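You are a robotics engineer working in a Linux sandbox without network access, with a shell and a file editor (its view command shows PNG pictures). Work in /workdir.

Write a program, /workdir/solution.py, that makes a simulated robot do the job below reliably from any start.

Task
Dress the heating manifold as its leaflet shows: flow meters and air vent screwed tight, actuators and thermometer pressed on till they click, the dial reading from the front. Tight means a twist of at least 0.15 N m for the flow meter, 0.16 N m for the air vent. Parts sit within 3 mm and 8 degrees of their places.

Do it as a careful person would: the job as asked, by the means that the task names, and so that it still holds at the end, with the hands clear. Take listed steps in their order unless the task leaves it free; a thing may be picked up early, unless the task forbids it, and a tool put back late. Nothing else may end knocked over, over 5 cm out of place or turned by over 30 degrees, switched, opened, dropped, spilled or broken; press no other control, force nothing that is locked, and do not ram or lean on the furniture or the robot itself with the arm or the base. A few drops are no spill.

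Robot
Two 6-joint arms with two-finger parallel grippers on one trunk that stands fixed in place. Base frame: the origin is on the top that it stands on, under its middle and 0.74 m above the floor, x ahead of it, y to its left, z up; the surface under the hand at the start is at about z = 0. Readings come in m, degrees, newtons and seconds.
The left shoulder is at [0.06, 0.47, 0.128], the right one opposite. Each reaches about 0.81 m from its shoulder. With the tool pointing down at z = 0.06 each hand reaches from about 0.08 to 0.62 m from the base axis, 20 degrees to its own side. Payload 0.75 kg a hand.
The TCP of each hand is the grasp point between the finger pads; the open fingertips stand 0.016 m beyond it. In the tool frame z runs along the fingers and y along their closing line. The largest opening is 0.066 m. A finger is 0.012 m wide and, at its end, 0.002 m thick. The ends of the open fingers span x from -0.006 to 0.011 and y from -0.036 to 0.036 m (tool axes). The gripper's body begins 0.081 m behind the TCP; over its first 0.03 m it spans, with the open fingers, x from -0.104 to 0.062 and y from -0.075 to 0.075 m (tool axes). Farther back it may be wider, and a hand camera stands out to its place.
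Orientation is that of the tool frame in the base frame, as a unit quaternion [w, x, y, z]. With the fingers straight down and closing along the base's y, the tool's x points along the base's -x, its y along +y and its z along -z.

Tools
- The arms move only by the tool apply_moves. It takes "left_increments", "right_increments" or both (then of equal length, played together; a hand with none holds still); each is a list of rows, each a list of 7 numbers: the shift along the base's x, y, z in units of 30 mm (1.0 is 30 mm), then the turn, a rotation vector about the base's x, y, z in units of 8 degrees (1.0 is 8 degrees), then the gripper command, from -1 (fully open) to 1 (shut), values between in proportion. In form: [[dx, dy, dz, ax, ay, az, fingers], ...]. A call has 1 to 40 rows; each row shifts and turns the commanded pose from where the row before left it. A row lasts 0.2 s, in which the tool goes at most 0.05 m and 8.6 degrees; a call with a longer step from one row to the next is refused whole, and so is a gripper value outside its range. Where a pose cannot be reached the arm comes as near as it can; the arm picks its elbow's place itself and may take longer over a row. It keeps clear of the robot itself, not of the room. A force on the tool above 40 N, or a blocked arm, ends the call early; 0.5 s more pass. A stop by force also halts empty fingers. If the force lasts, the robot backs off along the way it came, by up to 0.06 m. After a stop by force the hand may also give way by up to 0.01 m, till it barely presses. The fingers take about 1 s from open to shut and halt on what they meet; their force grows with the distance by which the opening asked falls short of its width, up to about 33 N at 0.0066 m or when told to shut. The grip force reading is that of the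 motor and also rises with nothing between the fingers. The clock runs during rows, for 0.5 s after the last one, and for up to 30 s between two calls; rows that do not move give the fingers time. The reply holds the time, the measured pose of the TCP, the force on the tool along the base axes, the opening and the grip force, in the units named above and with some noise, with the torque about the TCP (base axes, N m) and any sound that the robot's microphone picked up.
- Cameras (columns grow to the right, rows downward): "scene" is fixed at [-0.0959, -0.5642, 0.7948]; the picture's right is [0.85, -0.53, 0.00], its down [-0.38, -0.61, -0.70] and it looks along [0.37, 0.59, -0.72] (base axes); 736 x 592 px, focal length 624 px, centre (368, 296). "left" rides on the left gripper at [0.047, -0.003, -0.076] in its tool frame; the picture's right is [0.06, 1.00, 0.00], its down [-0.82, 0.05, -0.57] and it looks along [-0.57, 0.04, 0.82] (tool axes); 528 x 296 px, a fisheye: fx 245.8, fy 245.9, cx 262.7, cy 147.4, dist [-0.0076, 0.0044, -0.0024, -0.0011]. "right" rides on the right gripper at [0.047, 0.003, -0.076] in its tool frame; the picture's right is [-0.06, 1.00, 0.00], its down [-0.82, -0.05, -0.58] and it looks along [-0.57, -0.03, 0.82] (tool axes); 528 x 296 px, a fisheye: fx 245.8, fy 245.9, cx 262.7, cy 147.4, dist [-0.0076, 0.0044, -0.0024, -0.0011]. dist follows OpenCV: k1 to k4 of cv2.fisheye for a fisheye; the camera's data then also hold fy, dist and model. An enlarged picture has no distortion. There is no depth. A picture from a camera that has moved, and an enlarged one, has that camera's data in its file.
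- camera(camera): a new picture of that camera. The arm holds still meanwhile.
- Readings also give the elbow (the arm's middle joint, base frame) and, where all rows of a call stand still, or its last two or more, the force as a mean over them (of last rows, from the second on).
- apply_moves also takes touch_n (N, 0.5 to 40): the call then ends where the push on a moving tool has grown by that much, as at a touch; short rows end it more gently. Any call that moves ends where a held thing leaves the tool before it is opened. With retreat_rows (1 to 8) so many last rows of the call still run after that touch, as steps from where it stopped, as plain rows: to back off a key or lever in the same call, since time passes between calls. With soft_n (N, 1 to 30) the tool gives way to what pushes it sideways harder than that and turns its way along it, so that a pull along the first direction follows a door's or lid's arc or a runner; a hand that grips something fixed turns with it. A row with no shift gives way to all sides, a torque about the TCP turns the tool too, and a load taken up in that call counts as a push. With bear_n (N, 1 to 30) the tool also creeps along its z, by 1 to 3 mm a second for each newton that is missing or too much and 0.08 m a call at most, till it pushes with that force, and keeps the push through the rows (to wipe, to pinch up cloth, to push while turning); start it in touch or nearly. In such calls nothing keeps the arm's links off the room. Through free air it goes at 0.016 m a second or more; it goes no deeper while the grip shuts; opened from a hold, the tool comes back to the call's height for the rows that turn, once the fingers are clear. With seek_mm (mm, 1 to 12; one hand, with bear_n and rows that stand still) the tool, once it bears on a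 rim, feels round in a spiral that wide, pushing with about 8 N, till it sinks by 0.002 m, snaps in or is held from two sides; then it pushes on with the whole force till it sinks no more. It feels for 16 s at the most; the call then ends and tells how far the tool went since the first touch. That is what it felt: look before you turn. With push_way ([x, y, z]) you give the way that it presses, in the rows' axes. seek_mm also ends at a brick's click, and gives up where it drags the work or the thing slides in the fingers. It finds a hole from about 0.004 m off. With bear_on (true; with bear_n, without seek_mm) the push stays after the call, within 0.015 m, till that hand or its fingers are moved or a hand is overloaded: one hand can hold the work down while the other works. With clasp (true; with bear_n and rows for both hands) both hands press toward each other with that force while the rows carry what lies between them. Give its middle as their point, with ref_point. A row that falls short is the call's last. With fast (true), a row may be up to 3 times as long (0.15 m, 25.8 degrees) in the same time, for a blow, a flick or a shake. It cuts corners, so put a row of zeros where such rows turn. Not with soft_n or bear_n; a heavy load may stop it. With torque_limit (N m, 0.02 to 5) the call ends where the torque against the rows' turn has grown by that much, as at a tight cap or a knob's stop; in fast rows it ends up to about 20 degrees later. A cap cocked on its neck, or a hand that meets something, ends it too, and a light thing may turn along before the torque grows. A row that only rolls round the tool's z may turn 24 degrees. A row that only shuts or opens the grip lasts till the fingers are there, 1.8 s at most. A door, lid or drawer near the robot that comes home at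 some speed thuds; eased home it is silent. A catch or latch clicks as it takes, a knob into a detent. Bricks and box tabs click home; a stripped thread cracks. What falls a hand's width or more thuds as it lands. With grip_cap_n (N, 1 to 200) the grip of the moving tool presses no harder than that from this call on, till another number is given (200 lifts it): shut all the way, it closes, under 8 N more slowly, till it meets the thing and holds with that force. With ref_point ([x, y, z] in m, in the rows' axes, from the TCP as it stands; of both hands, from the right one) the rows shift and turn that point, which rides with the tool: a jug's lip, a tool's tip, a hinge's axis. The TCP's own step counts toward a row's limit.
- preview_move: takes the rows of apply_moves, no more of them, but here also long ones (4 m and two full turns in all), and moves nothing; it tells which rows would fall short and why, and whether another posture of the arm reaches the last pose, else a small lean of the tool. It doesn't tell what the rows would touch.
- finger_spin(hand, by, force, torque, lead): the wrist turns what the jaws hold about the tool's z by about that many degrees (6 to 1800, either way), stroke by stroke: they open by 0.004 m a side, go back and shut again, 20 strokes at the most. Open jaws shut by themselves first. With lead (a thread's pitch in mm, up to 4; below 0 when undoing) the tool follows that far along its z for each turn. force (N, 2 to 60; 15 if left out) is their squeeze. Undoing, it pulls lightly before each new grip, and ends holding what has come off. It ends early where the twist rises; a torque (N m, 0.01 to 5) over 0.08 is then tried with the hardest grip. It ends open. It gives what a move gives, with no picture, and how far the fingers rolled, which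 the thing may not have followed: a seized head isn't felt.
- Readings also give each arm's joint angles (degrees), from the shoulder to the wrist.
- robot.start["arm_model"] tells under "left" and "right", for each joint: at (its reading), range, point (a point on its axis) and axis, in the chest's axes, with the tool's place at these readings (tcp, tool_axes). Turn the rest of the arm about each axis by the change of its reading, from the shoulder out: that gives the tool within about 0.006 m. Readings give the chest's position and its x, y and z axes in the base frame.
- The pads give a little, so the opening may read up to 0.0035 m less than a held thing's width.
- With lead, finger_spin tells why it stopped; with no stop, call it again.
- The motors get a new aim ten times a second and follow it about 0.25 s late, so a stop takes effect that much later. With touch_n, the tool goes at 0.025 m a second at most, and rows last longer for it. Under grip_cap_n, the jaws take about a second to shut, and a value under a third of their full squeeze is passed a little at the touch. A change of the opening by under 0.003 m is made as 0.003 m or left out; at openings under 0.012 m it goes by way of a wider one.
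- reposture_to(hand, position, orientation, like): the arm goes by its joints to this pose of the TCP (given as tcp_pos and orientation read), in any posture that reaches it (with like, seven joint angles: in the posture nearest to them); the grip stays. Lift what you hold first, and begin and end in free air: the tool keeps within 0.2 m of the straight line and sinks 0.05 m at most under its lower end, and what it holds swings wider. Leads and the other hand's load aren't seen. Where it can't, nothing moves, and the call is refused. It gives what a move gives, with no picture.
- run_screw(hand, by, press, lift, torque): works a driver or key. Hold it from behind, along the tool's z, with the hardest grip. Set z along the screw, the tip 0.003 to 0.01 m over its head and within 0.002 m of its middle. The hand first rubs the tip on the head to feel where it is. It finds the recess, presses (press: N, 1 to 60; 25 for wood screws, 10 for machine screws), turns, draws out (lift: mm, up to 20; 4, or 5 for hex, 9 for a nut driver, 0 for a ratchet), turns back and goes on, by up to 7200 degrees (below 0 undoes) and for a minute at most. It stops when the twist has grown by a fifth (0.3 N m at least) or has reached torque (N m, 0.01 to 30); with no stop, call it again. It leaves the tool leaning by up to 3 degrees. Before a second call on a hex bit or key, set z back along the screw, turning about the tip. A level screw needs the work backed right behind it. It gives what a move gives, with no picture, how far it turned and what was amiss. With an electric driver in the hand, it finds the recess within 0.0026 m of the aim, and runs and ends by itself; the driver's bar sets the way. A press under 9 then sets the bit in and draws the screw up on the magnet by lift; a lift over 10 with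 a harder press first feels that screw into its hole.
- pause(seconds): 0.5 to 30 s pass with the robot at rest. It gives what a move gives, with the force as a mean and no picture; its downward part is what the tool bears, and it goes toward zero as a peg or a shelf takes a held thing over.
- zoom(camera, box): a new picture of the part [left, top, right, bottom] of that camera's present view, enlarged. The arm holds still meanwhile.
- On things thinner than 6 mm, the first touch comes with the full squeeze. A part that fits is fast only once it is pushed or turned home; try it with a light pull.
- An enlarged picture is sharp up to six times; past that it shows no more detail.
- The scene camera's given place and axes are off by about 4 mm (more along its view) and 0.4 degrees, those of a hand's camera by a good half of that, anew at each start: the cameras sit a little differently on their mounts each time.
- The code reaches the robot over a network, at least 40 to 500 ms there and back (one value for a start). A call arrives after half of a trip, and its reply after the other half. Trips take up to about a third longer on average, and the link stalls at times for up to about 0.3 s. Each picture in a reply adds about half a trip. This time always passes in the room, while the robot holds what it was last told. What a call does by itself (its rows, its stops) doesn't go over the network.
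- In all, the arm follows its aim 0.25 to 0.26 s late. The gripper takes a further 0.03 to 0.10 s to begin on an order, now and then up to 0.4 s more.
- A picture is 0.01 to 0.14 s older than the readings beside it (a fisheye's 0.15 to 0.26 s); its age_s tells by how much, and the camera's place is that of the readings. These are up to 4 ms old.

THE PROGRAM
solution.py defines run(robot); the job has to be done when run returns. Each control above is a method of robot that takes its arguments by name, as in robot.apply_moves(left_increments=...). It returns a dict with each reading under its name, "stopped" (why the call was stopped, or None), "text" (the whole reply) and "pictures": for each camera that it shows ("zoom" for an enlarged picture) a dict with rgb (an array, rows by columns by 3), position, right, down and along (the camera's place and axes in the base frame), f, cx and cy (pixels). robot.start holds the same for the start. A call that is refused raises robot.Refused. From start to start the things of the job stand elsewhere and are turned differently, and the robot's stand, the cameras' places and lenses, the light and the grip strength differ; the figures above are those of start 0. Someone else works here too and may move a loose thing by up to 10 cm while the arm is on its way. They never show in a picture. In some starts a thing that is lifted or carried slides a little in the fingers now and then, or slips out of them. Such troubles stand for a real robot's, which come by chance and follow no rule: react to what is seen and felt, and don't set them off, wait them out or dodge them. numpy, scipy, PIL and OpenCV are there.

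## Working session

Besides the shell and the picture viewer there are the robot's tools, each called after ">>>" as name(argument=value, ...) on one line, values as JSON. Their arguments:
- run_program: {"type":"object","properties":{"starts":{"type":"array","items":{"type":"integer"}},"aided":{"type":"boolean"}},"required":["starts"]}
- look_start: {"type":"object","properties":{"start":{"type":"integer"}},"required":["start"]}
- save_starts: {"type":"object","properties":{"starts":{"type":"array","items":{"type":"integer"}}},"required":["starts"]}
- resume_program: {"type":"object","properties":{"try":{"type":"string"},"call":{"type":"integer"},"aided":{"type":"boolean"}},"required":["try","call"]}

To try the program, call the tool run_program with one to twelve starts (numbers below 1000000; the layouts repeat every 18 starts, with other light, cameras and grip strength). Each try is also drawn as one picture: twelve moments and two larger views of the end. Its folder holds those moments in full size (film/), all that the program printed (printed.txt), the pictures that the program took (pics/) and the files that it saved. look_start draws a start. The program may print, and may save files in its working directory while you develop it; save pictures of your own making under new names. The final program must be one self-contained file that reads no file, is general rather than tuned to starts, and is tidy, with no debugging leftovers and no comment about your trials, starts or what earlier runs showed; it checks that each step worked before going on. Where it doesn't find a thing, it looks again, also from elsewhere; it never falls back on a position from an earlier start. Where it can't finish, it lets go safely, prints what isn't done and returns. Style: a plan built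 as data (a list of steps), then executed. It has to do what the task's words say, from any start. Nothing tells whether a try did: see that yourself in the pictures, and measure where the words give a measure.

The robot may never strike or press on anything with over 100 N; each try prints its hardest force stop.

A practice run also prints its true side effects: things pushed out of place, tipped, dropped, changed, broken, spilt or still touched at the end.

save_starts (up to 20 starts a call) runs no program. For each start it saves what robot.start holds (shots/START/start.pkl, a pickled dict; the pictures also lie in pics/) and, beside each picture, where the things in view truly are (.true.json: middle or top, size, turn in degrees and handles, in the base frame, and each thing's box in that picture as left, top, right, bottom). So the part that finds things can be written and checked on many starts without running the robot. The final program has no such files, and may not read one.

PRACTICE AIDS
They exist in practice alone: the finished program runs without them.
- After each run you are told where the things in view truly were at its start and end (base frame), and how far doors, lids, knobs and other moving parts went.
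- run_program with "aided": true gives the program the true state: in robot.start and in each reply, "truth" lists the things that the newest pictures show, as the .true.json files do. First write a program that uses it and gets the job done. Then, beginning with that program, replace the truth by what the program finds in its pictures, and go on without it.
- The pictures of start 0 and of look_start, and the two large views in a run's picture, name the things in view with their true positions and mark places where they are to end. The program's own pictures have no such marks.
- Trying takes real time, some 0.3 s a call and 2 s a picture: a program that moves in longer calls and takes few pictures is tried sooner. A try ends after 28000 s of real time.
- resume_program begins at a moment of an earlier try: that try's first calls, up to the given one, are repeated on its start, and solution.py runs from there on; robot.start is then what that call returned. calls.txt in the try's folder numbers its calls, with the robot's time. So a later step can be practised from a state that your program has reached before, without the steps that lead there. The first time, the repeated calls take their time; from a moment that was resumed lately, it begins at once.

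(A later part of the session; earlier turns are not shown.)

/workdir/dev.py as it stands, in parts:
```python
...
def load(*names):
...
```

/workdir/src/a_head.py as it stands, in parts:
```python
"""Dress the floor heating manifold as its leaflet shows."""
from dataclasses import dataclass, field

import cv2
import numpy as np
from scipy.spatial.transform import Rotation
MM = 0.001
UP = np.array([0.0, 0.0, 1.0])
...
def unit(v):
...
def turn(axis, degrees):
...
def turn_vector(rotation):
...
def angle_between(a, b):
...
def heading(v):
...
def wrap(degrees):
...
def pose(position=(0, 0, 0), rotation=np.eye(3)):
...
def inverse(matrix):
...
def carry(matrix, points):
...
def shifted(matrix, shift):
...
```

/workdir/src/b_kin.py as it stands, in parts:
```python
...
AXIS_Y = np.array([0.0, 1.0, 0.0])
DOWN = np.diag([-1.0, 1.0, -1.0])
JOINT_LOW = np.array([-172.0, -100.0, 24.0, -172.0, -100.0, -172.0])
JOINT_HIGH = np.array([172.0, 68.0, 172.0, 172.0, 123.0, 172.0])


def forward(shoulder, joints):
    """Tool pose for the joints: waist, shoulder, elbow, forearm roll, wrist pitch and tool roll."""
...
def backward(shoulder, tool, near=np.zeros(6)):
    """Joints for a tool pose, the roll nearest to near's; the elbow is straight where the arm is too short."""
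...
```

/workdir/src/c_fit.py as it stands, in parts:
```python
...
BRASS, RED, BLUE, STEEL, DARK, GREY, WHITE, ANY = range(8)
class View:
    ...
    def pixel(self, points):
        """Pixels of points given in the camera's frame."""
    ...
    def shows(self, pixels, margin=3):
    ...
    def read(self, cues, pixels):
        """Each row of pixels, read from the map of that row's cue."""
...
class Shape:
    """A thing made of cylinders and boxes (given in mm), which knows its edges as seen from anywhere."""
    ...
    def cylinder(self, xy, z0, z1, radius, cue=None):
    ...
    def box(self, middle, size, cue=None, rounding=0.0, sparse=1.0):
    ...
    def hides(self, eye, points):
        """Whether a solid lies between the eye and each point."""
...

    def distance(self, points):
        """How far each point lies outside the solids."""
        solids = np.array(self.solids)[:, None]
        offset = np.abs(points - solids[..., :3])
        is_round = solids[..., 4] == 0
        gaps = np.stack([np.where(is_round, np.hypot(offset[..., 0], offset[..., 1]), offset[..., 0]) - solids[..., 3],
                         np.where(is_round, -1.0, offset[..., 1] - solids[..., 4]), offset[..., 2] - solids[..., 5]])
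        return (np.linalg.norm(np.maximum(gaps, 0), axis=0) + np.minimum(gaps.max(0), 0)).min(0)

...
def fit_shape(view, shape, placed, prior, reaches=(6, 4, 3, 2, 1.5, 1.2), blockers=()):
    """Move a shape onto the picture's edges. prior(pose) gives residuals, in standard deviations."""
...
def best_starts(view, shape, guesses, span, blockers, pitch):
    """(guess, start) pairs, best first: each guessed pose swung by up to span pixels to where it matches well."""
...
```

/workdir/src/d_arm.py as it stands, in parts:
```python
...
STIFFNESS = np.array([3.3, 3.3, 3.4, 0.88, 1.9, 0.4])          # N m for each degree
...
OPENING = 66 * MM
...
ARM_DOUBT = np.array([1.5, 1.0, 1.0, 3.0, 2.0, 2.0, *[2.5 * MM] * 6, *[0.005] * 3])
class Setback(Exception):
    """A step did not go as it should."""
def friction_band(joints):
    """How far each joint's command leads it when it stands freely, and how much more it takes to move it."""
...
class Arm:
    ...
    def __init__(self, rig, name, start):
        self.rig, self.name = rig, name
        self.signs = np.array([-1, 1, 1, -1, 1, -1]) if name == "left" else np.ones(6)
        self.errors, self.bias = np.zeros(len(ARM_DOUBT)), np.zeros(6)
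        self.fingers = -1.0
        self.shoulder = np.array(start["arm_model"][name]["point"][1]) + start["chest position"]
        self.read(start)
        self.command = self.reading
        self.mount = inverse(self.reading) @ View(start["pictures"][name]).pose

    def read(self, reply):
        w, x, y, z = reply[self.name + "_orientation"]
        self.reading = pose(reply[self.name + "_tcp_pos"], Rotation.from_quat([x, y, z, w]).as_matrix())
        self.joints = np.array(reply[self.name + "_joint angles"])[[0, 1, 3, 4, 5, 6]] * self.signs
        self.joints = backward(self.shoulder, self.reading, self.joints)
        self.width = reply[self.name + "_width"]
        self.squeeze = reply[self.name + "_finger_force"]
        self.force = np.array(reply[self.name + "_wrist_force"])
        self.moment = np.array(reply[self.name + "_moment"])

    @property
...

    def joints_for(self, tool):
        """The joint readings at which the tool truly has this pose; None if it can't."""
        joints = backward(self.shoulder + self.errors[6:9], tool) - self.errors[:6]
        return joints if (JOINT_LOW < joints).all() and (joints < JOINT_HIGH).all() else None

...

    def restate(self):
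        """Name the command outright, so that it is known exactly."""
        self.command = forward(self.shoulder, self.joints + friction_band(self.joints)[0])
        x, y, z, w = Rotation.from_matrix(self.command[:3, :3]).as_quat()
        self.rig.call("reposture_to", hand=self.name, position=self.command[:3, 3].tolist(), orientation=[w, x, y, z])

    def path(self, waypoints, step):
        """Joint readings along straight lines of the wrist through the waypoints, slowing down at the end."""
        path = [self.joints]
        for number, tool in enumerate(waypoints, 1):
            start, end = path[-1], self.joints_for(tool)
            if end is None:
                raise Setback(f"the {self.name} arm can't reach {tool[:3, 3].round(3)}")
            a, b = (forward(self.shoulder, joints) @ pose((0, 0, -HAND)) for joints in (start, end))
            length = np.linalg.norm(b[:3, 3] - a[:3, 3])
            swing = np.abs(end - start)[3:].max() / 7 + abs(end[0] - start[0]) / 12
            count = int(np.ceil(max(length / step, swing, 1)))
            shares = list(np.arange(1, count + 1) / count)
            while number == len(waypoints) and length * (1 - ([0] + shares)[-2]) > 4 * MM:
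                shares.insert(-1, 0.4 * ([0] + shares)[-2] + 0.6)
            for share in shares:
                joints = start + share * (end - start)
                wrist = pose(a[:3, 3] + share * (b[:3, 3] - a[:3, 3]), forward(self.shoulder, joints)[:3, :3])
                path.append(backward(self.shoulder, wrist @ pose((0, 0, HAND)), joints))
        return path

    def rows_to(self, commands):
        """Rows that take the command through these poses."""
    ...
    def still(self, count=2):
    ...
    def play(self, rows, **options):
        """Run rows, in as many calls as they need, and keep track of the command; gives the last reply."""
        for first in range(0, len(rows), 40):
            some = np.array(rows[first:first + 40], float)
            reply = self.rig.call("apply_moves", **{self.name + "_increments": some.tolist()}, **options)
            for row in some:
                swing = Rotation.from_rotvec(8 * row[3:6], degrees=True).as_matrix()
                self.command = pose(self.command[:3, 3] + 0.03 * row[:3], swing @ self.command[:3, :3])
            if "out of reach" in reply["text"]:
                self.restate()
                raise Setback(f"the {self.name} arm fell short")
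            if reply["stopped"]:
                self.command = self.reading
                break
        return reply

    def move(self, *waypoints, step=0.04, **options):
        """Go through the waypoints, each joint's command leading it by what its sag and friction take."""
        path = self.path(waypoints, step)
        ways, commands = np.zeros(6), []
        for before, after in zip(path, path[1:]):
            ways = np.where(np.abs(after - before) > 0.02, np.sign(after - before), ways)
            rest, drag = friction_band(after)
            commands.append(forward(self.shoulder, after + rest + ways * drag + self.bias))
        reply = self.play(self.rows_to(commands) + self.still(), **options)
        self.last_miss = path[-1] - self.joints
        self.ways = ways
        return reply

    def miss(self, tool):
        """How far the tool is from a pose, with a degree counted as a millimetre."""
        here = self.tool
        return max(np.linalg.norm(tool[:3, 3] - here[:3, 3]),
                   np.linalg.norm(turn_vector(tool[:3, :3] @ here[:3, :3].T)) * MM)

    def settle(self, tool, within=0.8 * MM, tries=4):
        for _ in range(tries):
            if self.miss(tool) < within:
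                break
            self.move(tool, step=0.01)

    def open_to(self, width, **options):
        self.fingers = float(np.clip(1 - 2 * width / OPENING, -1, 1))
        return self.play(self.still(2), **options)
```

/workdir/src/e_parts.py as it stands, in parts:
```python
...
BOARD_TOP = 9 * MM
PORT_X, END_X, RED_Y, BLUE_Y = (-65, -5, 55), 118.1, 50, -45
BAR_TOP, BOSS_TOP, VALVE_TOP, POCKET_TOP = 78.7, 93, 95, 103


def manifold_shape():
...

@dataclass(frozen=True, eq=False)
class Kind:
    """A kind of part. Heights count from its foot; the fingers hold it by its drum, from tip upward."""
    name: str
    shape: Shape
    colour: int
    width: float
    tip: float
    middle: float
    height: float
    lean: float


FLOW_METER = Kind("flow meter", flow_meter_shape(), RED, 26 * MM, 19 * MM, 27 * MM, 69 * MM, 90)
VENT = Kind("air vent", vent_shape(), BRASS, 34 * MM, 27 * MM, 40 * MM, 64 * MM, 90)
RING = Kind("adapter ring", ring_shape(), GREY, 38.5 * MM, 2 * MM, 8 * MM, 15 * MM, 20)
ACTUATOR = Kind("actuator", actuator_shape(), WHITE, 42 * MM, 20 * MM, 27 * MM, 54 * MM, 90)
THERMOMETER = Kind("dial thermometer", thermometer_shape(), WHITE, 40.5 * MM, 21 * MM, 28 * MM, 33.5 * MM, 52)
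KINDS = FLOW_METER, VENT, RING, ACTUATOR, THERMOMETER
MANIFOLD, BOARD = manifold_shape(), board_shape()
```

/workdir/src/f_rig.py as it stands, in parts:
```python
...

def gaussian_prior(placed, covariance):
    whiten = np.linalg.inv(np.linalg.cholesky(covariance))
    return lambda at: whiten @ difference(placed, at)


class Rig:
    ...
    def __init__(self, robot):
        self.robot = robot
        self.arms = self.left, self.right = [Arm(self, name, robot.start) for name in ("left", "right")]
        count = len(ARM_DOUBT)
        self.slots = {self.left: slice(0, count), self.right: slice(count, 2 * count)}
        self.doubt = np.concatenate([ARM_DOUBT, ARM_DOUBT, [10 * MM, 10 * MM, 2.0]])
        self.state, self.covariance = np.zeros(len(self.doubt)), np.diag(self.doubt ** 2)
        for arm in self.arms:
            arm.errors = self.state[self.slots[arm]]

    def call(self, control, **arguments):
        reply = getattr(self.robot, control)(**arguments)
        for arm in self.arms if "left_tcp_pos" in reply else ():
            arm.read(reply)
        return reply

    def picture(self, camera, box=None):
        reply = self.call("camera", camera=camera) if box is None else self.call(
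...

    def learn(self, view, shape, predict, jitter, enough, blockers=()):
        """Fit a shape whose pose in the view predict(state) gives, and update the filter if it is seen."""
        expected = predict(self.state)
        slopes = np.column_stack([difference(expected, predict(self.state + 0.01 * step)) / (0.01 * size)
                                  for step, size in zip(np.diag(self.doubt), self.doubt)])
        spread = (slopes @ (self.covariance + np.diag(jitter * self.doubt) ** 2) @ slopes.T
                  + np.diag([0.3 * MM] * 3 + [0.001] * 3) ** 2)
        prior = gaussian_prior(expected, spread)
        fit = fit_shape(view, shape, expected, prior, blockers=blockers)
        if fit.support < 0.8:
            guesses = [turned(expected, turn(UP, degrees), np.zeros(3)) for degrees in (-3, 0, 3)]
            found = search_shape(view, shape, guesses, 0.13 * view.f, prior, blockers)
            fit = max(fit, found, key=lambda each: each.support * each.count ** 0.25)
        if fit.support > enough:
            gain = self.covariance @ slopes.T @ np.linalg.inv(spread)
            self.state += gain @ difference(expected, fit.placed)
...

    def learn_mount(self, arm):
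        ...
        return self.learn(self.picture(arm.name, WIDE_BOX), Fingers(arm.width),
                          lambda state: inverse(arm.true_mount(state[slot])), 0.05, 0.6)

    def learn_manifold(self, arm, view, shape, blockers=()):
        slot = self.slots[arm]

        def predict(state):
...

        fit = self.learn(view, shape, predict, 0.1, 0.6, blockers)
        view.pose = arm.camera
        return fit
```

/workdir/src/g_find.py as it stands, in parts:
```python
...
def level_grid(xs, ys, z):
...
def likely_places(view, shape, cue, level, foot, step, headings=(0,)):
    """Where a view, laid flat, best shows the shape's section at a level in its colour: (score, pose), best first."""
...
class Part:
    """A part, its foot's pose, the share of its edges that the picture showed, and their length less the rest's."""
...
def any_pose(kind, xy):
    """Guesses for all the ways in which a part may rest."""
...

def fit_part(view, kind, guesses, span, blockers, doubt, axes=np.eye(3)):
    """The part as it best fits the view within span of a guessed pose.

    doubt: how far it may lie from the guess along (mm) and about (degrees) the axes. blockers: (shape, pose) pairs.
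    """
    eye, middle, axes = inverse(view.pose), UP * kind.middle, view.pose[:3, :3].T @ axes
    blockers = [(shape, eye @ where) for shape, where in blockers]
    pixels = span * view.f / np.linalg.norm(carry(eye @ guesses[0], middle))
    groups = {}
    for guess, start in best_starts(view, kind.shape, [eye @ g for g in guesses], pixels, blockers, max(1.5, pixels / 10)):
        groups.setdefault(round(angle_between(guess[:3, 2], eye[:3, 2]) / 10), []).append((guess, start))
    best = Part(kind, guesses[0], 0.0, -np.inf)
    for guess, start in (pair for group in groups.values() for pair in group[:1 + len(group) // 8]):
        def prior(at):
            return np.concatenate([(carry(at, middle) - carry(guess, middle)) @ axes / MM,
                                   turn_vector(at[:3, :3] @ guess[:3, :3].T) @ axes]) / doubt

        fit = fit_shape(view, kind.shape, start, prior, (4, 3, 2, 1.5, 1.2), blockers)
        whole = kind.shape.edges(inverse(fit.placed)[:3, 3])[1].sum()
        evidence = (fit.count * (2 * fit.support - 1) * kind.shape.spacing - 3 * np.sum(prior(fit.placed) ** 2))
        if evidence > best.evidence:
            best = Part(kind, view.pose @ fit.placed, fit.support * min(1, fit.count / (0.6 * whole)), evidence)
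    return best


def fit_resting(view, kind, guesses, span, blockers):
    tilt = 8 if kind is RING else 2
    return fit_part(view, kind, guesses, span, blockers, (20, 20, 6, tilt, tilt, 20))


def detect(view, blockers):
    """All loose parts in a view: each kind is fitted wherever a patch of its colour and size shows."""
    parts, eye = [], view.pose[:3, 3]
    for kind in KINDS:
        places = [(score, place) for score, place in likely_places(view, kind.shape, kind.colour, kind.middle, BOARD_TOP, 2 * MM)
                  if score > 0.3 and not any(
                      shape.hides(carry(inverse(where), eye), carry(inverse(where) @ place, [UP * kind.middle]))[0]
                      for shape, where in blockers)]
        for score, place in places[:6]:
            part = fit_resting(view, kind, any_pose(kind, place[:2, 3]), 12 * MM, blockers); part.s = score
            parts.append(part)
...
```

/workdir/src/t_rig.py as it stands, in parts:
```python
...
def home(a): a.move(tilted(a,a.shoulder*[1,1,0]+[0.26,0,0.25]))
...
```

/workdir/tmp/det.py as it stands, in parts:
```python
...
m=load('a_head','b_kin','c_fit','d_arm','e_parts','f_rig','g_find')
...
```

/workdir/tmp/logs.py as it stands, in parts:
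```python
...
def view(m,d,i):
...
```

View /workdir/tmp/a.png

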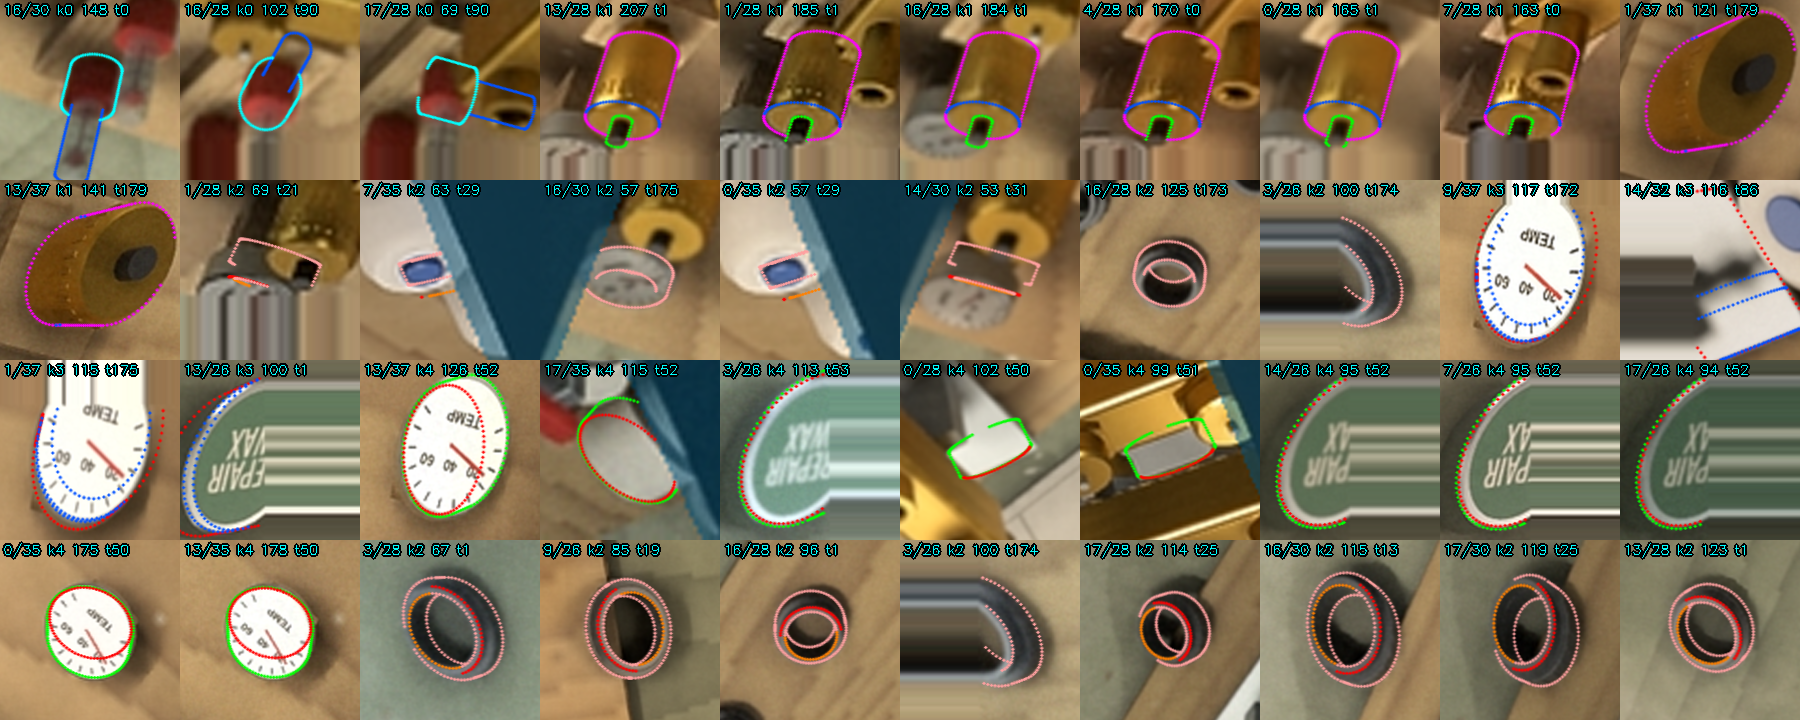

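```bash
cd /workdir && python3 - <<'E'
s=open('/workdir/src/g_find.py').read()
a=s.index("def fit_part")
s=s[:a]+'''def fit_part(view, kind, guesses, span, blockers, doubt, axes=np.eye(3)):
    """The part as it best fits the view within span of a guessed pose; the first guess is the likeliest.

    doubt: how far it may lie from the guess along (mm) and about (degrees) the axes. blockers: (shape, pose) pairs.
    """
    eye, middle, axes = inverse(view.pose), UP * kind.middle, view.pose[:3, :3].T @ axes
    guesses, blockers = [eye @ guess for guess in guesses], [(shape, eye @ where) for shape, where in blockers]
    pixels = span * view.f / np.linalg.norm(carry(guesses[0], middle))
    by_tilt = {}
    for guess, start in best_starts(view, kind.shape, guesses, pixels, blockers, max(1.5, pixels / 10)):
        by_tilt.setdefault(round(angle_between(guess[:3, 2], eye[:3, 2]) / 10), []).append((guess, start))
    best = Part(kind, view.pose @ guesses[0], 0.0)
    for guess, start in (pair for group in by_tilt.values() for pair in group[:2 + len(group) // 16]):
        def prior(at):
            return np.concatenate([(carry(at, middle) - carry(guess, middle)) @ axes / MM,
                                   turn_vector(at[:3, :3] @ guess[:3, :3].T) @ axes]) / doubt

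        fit = fit_shape(view, kind.shape, start, prior, (4, 3, 2, 1.5, 1.2), blockers)
        evidence = fit.count * (2 * fit.support - 1) * kind.shape.spacing - 3 * np.sum(prior(fit.placed) ** 2)
        evidence *= 1 if angle_between(guess[:3, 2], guesses[0][:3, 2]) < 40 else 0.75
        if evidence > best.evidence:
            best = Part(kind, view.pose @ fit.placed, fit.support, evidence)
    return read_dial(view, best) if kind is THERMOMETER else best


def read_dial(view, part):
    """Turn a thermometer's pose so that its dial's lettering runs along x; without a needle it is no thermometer."""
    if carry(inverse(part.pose), view.pose[:3, 3])[2] < part.kind.height:
        return part
    angles, radii = np.radians(np.arange(360.0))[:, None], np.linspace(3 * MM, 13 * MM, 12)
    face = np.stack(np.broadcast_arrays(radii * np.cos(angles), radii * np.sin(angles), part.kind.height), -1)
    redness = view.read(np.full(360, RED), view.pixel(carry(inverse(view.pose) @ part.pose, face))).mean(1)
    redness -= np.median(redness)
    near = redness.argmax() + np.arange(-15, 16)
    needle = np.average(near, weights=np.maximum(redness[near % 360], 1e-6) ** 2)
    if redness.max() < 0.12:
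        return Part(part.kind, part.pose, 0.0)
    return Part(part.kind, part.pose @ pose(rotation=turn(UP, needle - NEEDLE)), part.support, part.evidence)


def fit_resting(view, kind, guesses, span, blockers):
    tilt = 8 if kind is RING else 2
    return fit_part(view, kind, guesses, span, blockers, (20, 20, 6, tilt, tilt, 20))


def in_plain_view(view, point, blockers):
    """Whether the view shows all round a point, from well above it."""
    eye, around = view.pose[:3, 3], point + [0.02 * turn(UP, degrees)[0] for degrees in range(0, 360, 45)]
    return (angle_between(eye - point, UP) < 58 and view.shows(view.pixel(carry(inverse(view.pose), around))).all()
            and not any(shape.hides(carry(inverse(where), eye), carry(inverse(where), [point, point * [1, 1, 0]])).all()
                        for shape, where in blockers))


def detect(view, blockers):
    """All loose parts in a view: each kind is fitted wherever a patch of its colour and size shows."""
    parts, found = [], []
    for kind in KINDS:
        places = [place for score, place in likely_places(view, kind.shape, kind.colour, kind.middle, BOARD_TOP, 2 * MM)
                  if score > 0.35 and in_plain_view(view, place[:3, 3] + UP * kind.middle, blockers)]
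        parts += [fit_resting(view, kind, any_pose(kind, place[:2, 3]), 12 * MM, blockers) for place in places[:5]]
    for part in sorted(parts, key=lambda part: -part.evidence):
        if part.evidence > part.kind.least_evidence and all(np.linalg.norm(part.middle - f.middle) > 0.03 for f in found):
            found.append(part)
    return found


'''
open('/workdir/src/g_find.py','w').write(s)
s=open('/workdir/src/e_parts.py').read()
s=s.replace("    lean: float\n","    lean: float\n    least_evidence: float\n").replace("69 * MM, 90)","69 * MM, 90, 90)").replace("64 * MM, 90)","64 * MM, 90, 110)").replace("15 * MM, 20)","15 * MM, 20, 55)").replace("54 * MM, 90)","54 * MM, 90, 150)").replace("MM, 52)","MM, 52, 100)")
s=s.replace("BAR_TOP, BOSS_TOP, VALVE_TOP, POCKET_TOP = 78.7, 93, 95, 103\n","BAR_TOP, BOSS_TOP, VALVE_TOP, POCKET_TOP = 78.7, 93, 95, 103\nNEEDLE = 160.0                                                 # degrees from the dial's lettering to its needle\n")
open('/workdir/src/e_parts.py','w').write(s)
s=open('/workdir/tmp/det.py').read()
s=s.replace("s=p.s","s=m.wrap(m.heading(p.pose[:3,0])-[t for t in T if t['name']==kind.name][0]['yaw']) if k==4 else 0")
open('/workdir/tmp/det.py','w').write(s)
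E
cd tmp; export OMP_NUM_THREADS=1 OPENBLAS_NUM_THREADS=1; python3 det.py && python3 det2.py && python3 -c "
import pickle,numpy as np
print(np.array([r['s'] for r in pickle.load(open('det.pkl','rb')) if r['k']==4]).round(1))"
```

```text
138.83118677139282 208
kind 0 found 30 best sup [0.9  0.91 0.92 0.92 0.93 0.93 0.94 0.94] ev [155. 161. 161. 163.] chart [0 0 0 0]
   false 0 []
   err mean [ 0.59 -0.96 -3.32] sd [2.01 2.6  1.45] tilt bad [] of 68
kind 1 found 10 best sup [0.89 0.91 0.92 0.92 0.94 0.95 0.95 0.95] ev [212. 222. 231. 231.] chart [0 0 0 0]
   false 0 []
   err mean [ 0.73 -0.99 -5.6 ] sd [2.05 5.21 1.42] tilt bad [] of 25
kind 2 found 27 best sup [0.62 0.64 0.7  0.73 0.73 0.77 0.77 0.82] ev [ 67.  85. 115. 119.] chart [0 0 0 0]
   false 0 []
   err mean [ 0.03 -0.02  0.04] sd [1.65 1.52 1.37] tilt bad [] of 49
kind 3 found 30 best sup [0.74 0.76 0.77 0.78 0.79 0.79 0.8  0.8 ] ev [175. 189. 194. 195.] chart [0 0 0 0]
   false 0 []
   err mean [ 0.4   0.28 -1.2 ] sd [1.76 1.72 2.86] tilt bad [] of 50
kind 4 found 10 best sup [0.78 0.8  0.82 0.82 0.83 0.84 0.85 0.86] ev [151. 163. 173. 177.] chart [-5.07 -4.53 -4.24 -4.1 ]
   false 0 []
   err mean [ 0.69  0.62 -3.3 ] sd [2.6  1.23 2.13] tilt bad [] of 16
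[-4.1  3.3 -4.5 -2.7  2.6 -4.   2.5 -0.9  0.9 -1.1 -3.6 -4.2  3.5 -1.3
  2.  -5.1]
```

```bash
cd /workdir && python3 - <<'E'
s=open('src/d_arm.py').read()
s=s.replace("self.errors, self.bias = np.zeros(len(ARM_DOUBT)), np.zeros(6)","self.side = 1 if name == \"left\" else -1\n        self.errors = np.zeros(len(ARM_DOUBT))")
s=s.replace('''        self.squeeze = reply[self.name + "_finger_force"]
        self.force = np.array(reply[self.name + "_wrist_force"])
        self.moment = np.array(reply[self.name + "_moment"])
''','''        self.twist = -np.dot(reply[self.name + "_moment"], self.reading[:3, 2])
''')
a=s.index("    def joints_for"); b=s.index("    def restate")
s=s[:a]+'''    def joints_for(self, tool, margin=0.0):
        """The joint readings at which the tool truly has this pose; None if it can't with so much of SPARE left."""
        joints = backward(self.shoulder + self.errors[6:9], tool) - self.errors[:6]
        mirrored = joints * self.signs
        within = (JOINT_LOW + margin * SPARE < mirrored) & (mirrored < JOINT_HIGH - margin * SPARE)
        return joints if within.all() else None

    def strain(self, tool):
        """How awkward a pose is for the arm; infinite where it has no room to correct it."""
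        joints = self.joints_for(tool, 1.0)
        if joints is None:
            return np.inf
        return (max(0, 45 - joints[2]) / 15) ** 2 + (joints[3] / 60) ** 2 + (joints[5] / 200) ** 2

    def within_reach(self, tool):
        """The pose, moved as little as needed toward the middle of the arm's range."""
        way = unit((self.hub[:3, 3] - tool[:3, 3]) * [1, 1, 0])
        for distance in np.arange(0, 0.2, 0.01):
            if self.joints_for(shifted(tool, distance * way), 0.6) is not None:
                return shifted(tool, distance * way)
        return tool

    def over(self, inward, radius, z, tilt=0.0, roll=0.0):
        """A tool pose at a heading toward the robot's middle and a distance from the shoulder, tilted outward."""
        around = turn(UP, -self.side * inward)
        position = self.shoulder * [1, 1, 0] + around @ [radius, 0, z]
        return pose(position, around @ turn(AXIS_Y, -tilt) @ turn(UP, roll) @ DOWN)

    @property
    def hub(self):
        return self.over(40, 0.34, 0.26)

'''+s[b:]
a=s.index("    def path"); b=s.index("            a, b = (forward")
s=s[:a]+'''    def path(self, waypoints, step):
        """Joint readings along straight lines of the wrist through the waypoints, slowing down at the end."""
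        path = [self.joints]
        for number, tool in enumerate(waypoints, 1):
            start, end = path[-1], self.joints_for(tool)
            if end is None:
                raise Setback(f"the {self.name} arm can't reach {tool[:3, 3].round(3)}")
'''+s[b:]
a=s.index('            if reply["stopped"]:'); 
s=s[:a]+'''            if reply["stopped"]:
                self.command = self.reading
                if "torque_limit" not in options:
                    raise Setback(f"the {self.name} arm was stopped: {reply['stopped']}")
                break
        return reply

    def flex(self, joints, force):
        """How far each joint's command has to lead it for the tool to exert a force."""
        here = forward(self.shoulder, joints)[:3, 3]
        levers = [np.degrees(forward(self.shoulder, joints + step)[:3, 3] - here) / 0.01 for step in np.eye(6) * 0.01]
        return np.array(levers) @ force / STIFFNESS

    def move(self, *waypoints, step=0.04, push=0.0, **options):
        """Go through the waypoints, each joint's command leading it by what sag and friction take; then push down."""
        path = self.path(waypoints, step)
        ways, commands = np.zeros(6), []
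        for before, after in zip(path, path[1:]):
            ways = np.where(np.abs(after - before) > 0.02, np.sign(after - before), ways)
            rest, drag = friction_band(after)
            commands.append(forward(self.shoulder, after + rest + ways * drag))
        if push:
            flex = self.flex(after, -push * UP)
            ways = np.clip(flex / drag, -1, 1)
            commands = commands[:-1] + [forward(self.shoulder, after + rest + ways * drag + flex)] * 2
        return self.play(self.rows_to(commands) + self.still(), **options)

    def miss(self, tool):
        """How far the tool is from a pose, with a degree counted as a millimetre."""
        here = self.tool
        return max(np.linalg.norm(tool[:3, 3] - here[:3, 3]),
                   np.linalg.norm(turn_vector(tool[:3, :3] @ here[:3, :3].T)) * MM)

    def settle(self, tool, within=0.8 * MM, tries=4):
        for _ in range(tries):
            if self.miss(tool) < within:
                break
            self.move(tool, step=0.01)

    def open_to(self, width):
        self.fingers = float(np.clip(1 - 2 * width / OPENING, -1, 1))
        self.play(self.still(2))


'''
open('src/d_arm.py','w').write(s)
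s=open('src/b_kin.py').read()
s=s.replace('''JOINT_LOW = np.array([-172.0, -100.0, 24.0, -172.0, -100.0, -172.0])
JOINT_HIGH = np.array([172.0, 68.0, 172.0, 172.0, 123.0, 172.0])
''','''# Degrees as an arm reads them; its waist turns toward the trunk as the reading grows.
JOINT_LOW = np.array([-60.0, -100.0, 23.0, -110.0, 12.0, -172.0])
JOINT_HIGH = np.array([76.0, 68.0, 170.0, 110.0, 122.0, 172.0])
SPARE = np.array([2.5, 3.0, 6.0, 15.0, 5.0, 12.0])
''')
open('src/b_kin.py','w').write(s)

s=open('src/f_rig.py').read()
s=s.replace('''        reply = getattr(self.robot, control)(**arguments)
''','''        try:
            reply = getattr(self.robot, control)(**arguments)
        except self.robot.Refused as refusal:
            raise Setback(f"{control} was refused: {refusal}") from refusal
        self.snaps += "heard: snap" in reply["text"]
''')
s=s.replace("        self.robot = robot\n","        self.robot, self.snaps = robot, 0\n")
s=s.replace("def learn(self, view, shape, predict, jitter, enough, blockers=()):","def learn(self, view, shape, predict, jitter, blockers=(), start=None):")
s=s.replace("fit = fit_shape(view, shape, expected, prior, blockers=blockers)\n        if fit.support < 0.8:","fit = fit_shape(view, shape, expected if start is None else start, prior, blockers=blockers)\n        if fit.support < 0.75:")
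s=s.replace("if fit.support > enough:","if fit.support > SEEN:").replace(", 0.05, 0.6)",", 0.05)")
s=s.replace("def learn_manifold(self, arm, view, shape, blockers=()):\n        slot = self.slots[arm]\n","def learn_manifold(self, arm, view, blockers=(), start=None):\n        \"\"\"Gives the manifold's pose as this view shows it, or None; blockers are (shape, pose) pairs.\"\"\"\n        slot, blockers = self.slots[arm], [(shape, inverse(view.pose) @ where) for shape, where in blockers]\n")
s=s.replace("fit = self.learn(view, shape, predict, 0.1, 0.6, blockers)\n        view.pose = arm.camera\n        return fit","fit = self.learn(view, MANIFOLD, predict, 0.1, blockers, start)\n        view.pose = arm.camera\n        return view.pose @ fit.placed if fit.support > SEEN else None")
s=s.replace("def gaussian_prior","SEEN = 0.6                                                     # share of a shape's edges that has to show\n\n\ndef gaussian_prior")
open('src/f_rig.py','w').write(s)

s=open('src/e_parts.py').read()
s+='''@dataclass(frozen=True, eq=False)
class Port:
    """A part's place on the manifold, with the heights of its foot as it enters, as it rests loose and when home."""
    name: str
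    kind: Kind
    xy: tuple
    mouth: float
    rest: float
    seat: float
    needs: "Port" = None

    def foot(self, height):
        return pose(np.array([*self.xy, height]) * MM)


BOSSES = [Port(f"flow meter {n}", FLOW_METER, (x, RED_Y), BOSS_TOP, 86.6, 82) for n, x in enumerate(PORT_X, 1)]
END_BOSS = Port("air vent", VENT, (END_X, RED_Y), BOSS_TOP, 88, 82)
VALVES = [Port(f"adapter ring {n}", RING, (x, BLUE_Y), VALVE_TOP, 83, 83) for n, x in enumerate(PORT_X, 1)]
COLLARS = [Port(f"actuator {n}", ACTUATOR, valve.xy, 98, 93, 92, valve) for n, valve in enumerate(VALVES, 1)]
POCKET = Port("thermometer", THERMOMETER, (END_X, BLUE_Y), POCKET_TOP, 84, 83)


'''
open('src/e_parts.py','w').write(s)
E
cat > src/h_bench.py <<'E'
# ---------------------------------------------------------------- room for the hands

HAND_BOXES = (((-19, -75, -98), (20, 75, -74)), ((20, -9, -93), (61, 9, -73)),
              ((-113, -22, -137), (-62, 22, -95)), ((-38, -26, -200), (31, 26, -85)))
LEANS = (0, *(way * lean for lean in (8, 16, 24, 32, 40, 48, 60, 75, 90, 105, 120, 135) for way in (1, -1)))
SPINS = range(0, 360, 15)
STEEPEST = 52                                                  # degrees of the tool from the vertical
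TRAVEL_FLOOR = 0.1                                             # clears every loose part, seen or not
APPROACH_GAP, RELEASE_GAP = 16 * MM, 9 * MM


def box_points(low, high, spacing):
    lines = [np.linspace(a, b, 1 + int(np.ceil((b - a) / spacing))) for a, b in zip(low, high)]
    points = np.stack(np.meshgrid(*lines), -1).reshape(-1, 3)
    return points[((points == low) | (points == high)).any(1)]


@lru_cache
def hand_points(width):
    """Points all over the hand, in the tool's frame."""
    points = [box_points(low, high, 13) for low, high in HAND_BOXES]
    for z in range(16, -75, -6):
        back, front = (np.interp(z, [-75, -55, 16], edge) for edge in ([-19, -27, -1.4], [20, 29, 8.7]))
        inner, outer = np.interp(z, [-55, 16], [7, 0]), np.interp(z, [-55, -37, 16], [27, 25, 2])
        section = [(back, inner), (front, inner), (0.6 * back, outer), (3, outer), (0.85 * front, outer)]
        points.append([(x, side * (y + width / 2 / MM), z) for x, y in section for side in (1, -1)])
    return np.vstack(points) * MM


def part_points(kind):
    return np.array([(*turn(UP, degrees)[0, :2] * radius, z + end * half)
                     for _, _, z, radius, _, half in kind.shape.solids
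                     for end in (-1, 0, 1) for degrees in range(0, 360, 30)])


def grip(kind, lean, spin):
    """The tool's pose in a part's frame, spun about its axis and leant about the closing line."""
    rotation, angle = turn(UP, spin) @ turn(AXIS_Y, -lean) @ DOWN, np.radians(abs(lean))
    height = kind.tip + (6 * np.cos(angle) + 5 * np.sin(angle)) * MM if abs(lean) < STEEPEST else kind.middle
    pad = np.array([0 if lean == 0 and kind in (FLOW_METER, VENT) else 3.5, 0, 10]) * MM
    return pose(UP * height - rotation @ pad, rotation)


def backed(tool, distance):
    return tool @ pose((0, 0, -distance))


def standoff(kind):
    """How far back the open fingers stand just clear of a part."""
    return max(30 * MM, kind.height - kind.tip + 6 * MM)


class Bench:
    """What is known to stand on the table, and the ways for the hands among it."""

    def __init__(self, rig):
        self.rig, self.board_place = rig, np.eye(4)
        self.loose, self.holders, self.mounted = [], [], {}
        self.body, self.leaflet = Shape(), Shape()
        self.body.cylinder((0, 0), 0, 600, 60)
        for arm in rig.arms:
            self.body.cylinder(arm.shoulder[:2] / MM, 0, 25, 110)
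            self.body.cylinder(arm.shoulder[:2] / MM, 0, 220, 70)
        self.leaflet.box((100, 0, 100), (200, 900, 400))

    @property
    def board(self):
        return self.rig.manifold() @ self.board_place

    def fixtures(self, besides=None):
        """The manifold and what is on it, as (shape, pose) pairs."""
        manifold = self.rig.manifold()
        return [(MANIFOLD, manifold), *((port.kind.shape, manifold @ foot)
                                        for port, foot in self.mounted.items() if port is not besides)]

    def obstacles(self, besides=None):
        """All that the hands keep off; the leaflet is taken to lean back from anywhere behind the board."""
        board = self.board
        behind = unit(board[:3, 1] * np.sign(board[0, 1]))
        leaflet = pose(board[:3, 3] + 0.165 * behind, turn(UP, heading(behind)) @ turn(AXIS_Y, 17))
        return [*self.fixtures(besides), (self.body, np.eye(4)), (self.leaflet, leaflet),
                *((part.kind.shape, part.pose) for part in self.loose if part is not besides)]

    def room(self, points, obstacles):
        """The least gap between the points and anything; the ground, well known, may come nearer."""
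        ground = min(points[:, 2].min(), BOARD.distance(carry(inverse(self.board), points)).min())
        room = 3 * ground + 3 * MM
        for shape, where in obstacles:
            local = carry(inverse(where), points)
            local = local[shape.within(local, 0.04)]
            room = min(room, shape.distance(local).min() if len(local) else 0.04)
        return room

    def cost(self, arm, tools, width, obstacles):
        """How hard it is for a hand to take all these poses; infinite if it can't."""
        tilt = angle_between(tools[0][:3, 2], -UP)
        strain = max(arm.strain(tool) for tool in tools) if tilt < STEEPEST else np.inf
        if strain == np.inf:
            return strain
        room = self.room(np.vstack([carry(tool, hand_points(width)) for tool in tools]), obstacles) / MM
        return strain + (tilt / 25) ** 2 + (max(0, 12 - room) / 4) ** 2 if room > 2.5 else np.inf

    def grips(self, arm, kind, foot, rise, gap, besides, leans=LEANS):
        """{(lean, spin): cost} for the grips with which a hand can come to a part's pose, and lift it by rise."""
        obstacles, costs = self.obstacles(besides), {}
        for lean, spin in product(leans, SPINS):
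            tool = foot @ grip(kind, lean, spin)
            tools = [tool, backed(tool, standoff(kind) / 2), backed(tool, standoff(kind)), shifted(tool, rise * UP)]
            costs[lean, spin] = self.cost(arm, tools, kind.width + gap, obstacles)
        return {key: cost for key, cost in costs.items() if cost < np.inf}

    def vantage(self, point, distance):
        """The hand, and the pose for it, that best looks down on a point from a distance."""
        obstacles = self.obstacles()
        options = [(arm, backed(pose(point, turn(UP, spin) @ turn(AXIS_Y, lean) @ DOWN), distance))
                   for arm in self.rig.arms for lean in (0, 15, -15, 30, -30) for spin in range(0, 360, 30)]
        costs = [self.cost(arm, [tool, backed(tool, -0.02)], OPENING, obstacles) for arm, tool in options]
        if min(costs) == np.inf:
            raise Setback(f"no hand can look at {point.round(3)}")
        return options[np.argmin(costs)]

    def route(self, arm, goal, load=np.zeros((0, 3)), besides=None):
        """Waypoints up, across and down to a goal, as low as is clear; load: points of what the hand holds."""
        obstacles, points = self.obstacles(besides), np.vstack([hand_points(round(arm.width, 3)), load])

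        def sweep(path):
            return np.vstack([carry(forward(arm.shoulder + arm.errors[6:9], joints + arm.errors[:6]), points)
                              for joints in path])

        start, options = arm.tool, []
        for via, height in product(([], [arm.hub]), np.arange(max(start[2, 3], goal[2, 3]), 0.33, 0.015)):
            way = [arm.within_reach(shifted(tool, UP * (height - tool[2, 3]))) for tool in (start, *via, goal)] + [goal]
            if any(arm.joints_for(tool) is None for tool in way):
                continue
            up, most, whole = (arm.path(way[:count], 0.015, ease=False) for count in (1, -1, len(way)))
            across = sweep(most[len(up) - 1:])
            if across[:, 2].min() > TRAVEL_FLOOR:
                ends = self.room(sweep(whole[1:len(up)] + whole[len(most):]), obstacles)
                allowed = min(self.room(carry(tool, points), obstacles) for tool in (start, goal))
                options.append((min(self.room(across, obstacles), ends + max(14 * MM, 18 * MM - allowed)), way))
                if options[-1][0] > 16 * MM:
                    break
        room, way = max(options, key=lambda option: option[0], default=(0, None))
        if room < 6 * MM:
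            raise Setback(f"the {arm.name} hand has no clear way to {goal[:3, 3].round(3)}")
        return way

    def free_spots(self, part):
        """Points on the board with room for a part and the hand, the best first."""
        grid = level_grid(np.arange(-0.375, 0.38, 0.03), np.arange(-0.105, 0.11, 0.03), 0.02).reshape(-1, 3)
        grid = carry(self.board, grid)
        obstacles = self.obstacles(part) + [(kind.shape, foot) for kind, foot in self.holders]
        room = np.min([shape.distance(carry(inverse(where), grid)) for shape, where in obstacles], 0)
        merit = np.minimum(room, 0.1) - 0.25 * np.linalg.norm(grid - part.middle, axis=1)
        return [grid[i] for i in np.argsort(-merit) if room[i] > 0.05]

    def longest_stroke(self, port):
        """(arm, lean, spins): the widest clockwise sweep that a hand can make round a part in its port."""
        foot, obstacles, strokes = self.rig.manifold() @ port.foot(port.seat), self.obstacles(port), []
        for arm, lean in product(self.rig.arms, LEANS[:9]):
            spins = range(0, -720, -10)
            tools = [foot @ grip(port.kind, lean, spin) for spin in spins[:36]]
            clear = [self.cost(arm, [tool, shifted(tool, 6 * MM * UP)], port.kind.width + RELEASE_GAP, obstacles) < np.inf
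                     for tool in tools]
            for is_clear, run in groupby(spins, key=lambda spin: clear[-spin // 10 % 36]):
                run = list(run)
                if is_clear and len(run) > 3:
                    strokes.append((10 * len(run) - 4 * abs(lean), arm, lean, run))
        if not strokes:
            raise Setback(f"no hand can turn the {port.name}")
        return max(strokes, key=lambda stroke: stroke[0])[1:]


E
python3 - <<'E'
s=open('/workdir/src/a_head.py').read()
s=s.replace("from dataclasses import dataclass, field\n","from dataclasses import dataclass, field\nfrom functools import lru_cache\nfrom itertools import groupby, product\n")
open('/workdir/src/a_head.py','w').write(s)
s=open('/workdir/src/c_fit.py').read()
s=s.replace('''    def distance(self, points):''','''    def within(self, points, margin):
        """Which points lie within a margin of the box round all the solids."""
        solids = np.array(self.solids)
        half = np.where(solids[:, 3:] == 0, solids[:, 3:4], solids[:, 3:]) + margin
        return ((points > (solids[:, :3] - half).min(0)) & (points < (solids[:, :3] + half).max(0))).all(1)

    def distance(self, points):''')
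open('/workdir/src/c_fit.py','w').write(s)
s=open('/workdir/src/d_arm.py').read()
s=s.replace("def path(self, waypoints, step):","def path(self, waypoints, step, ease=True):").replace("while number == len(waypoints) and","while ease and number == len(waypoints) and")
open('/workdir/src/d_arm.py','w').write(s)
E
```

```text
(no output)
```

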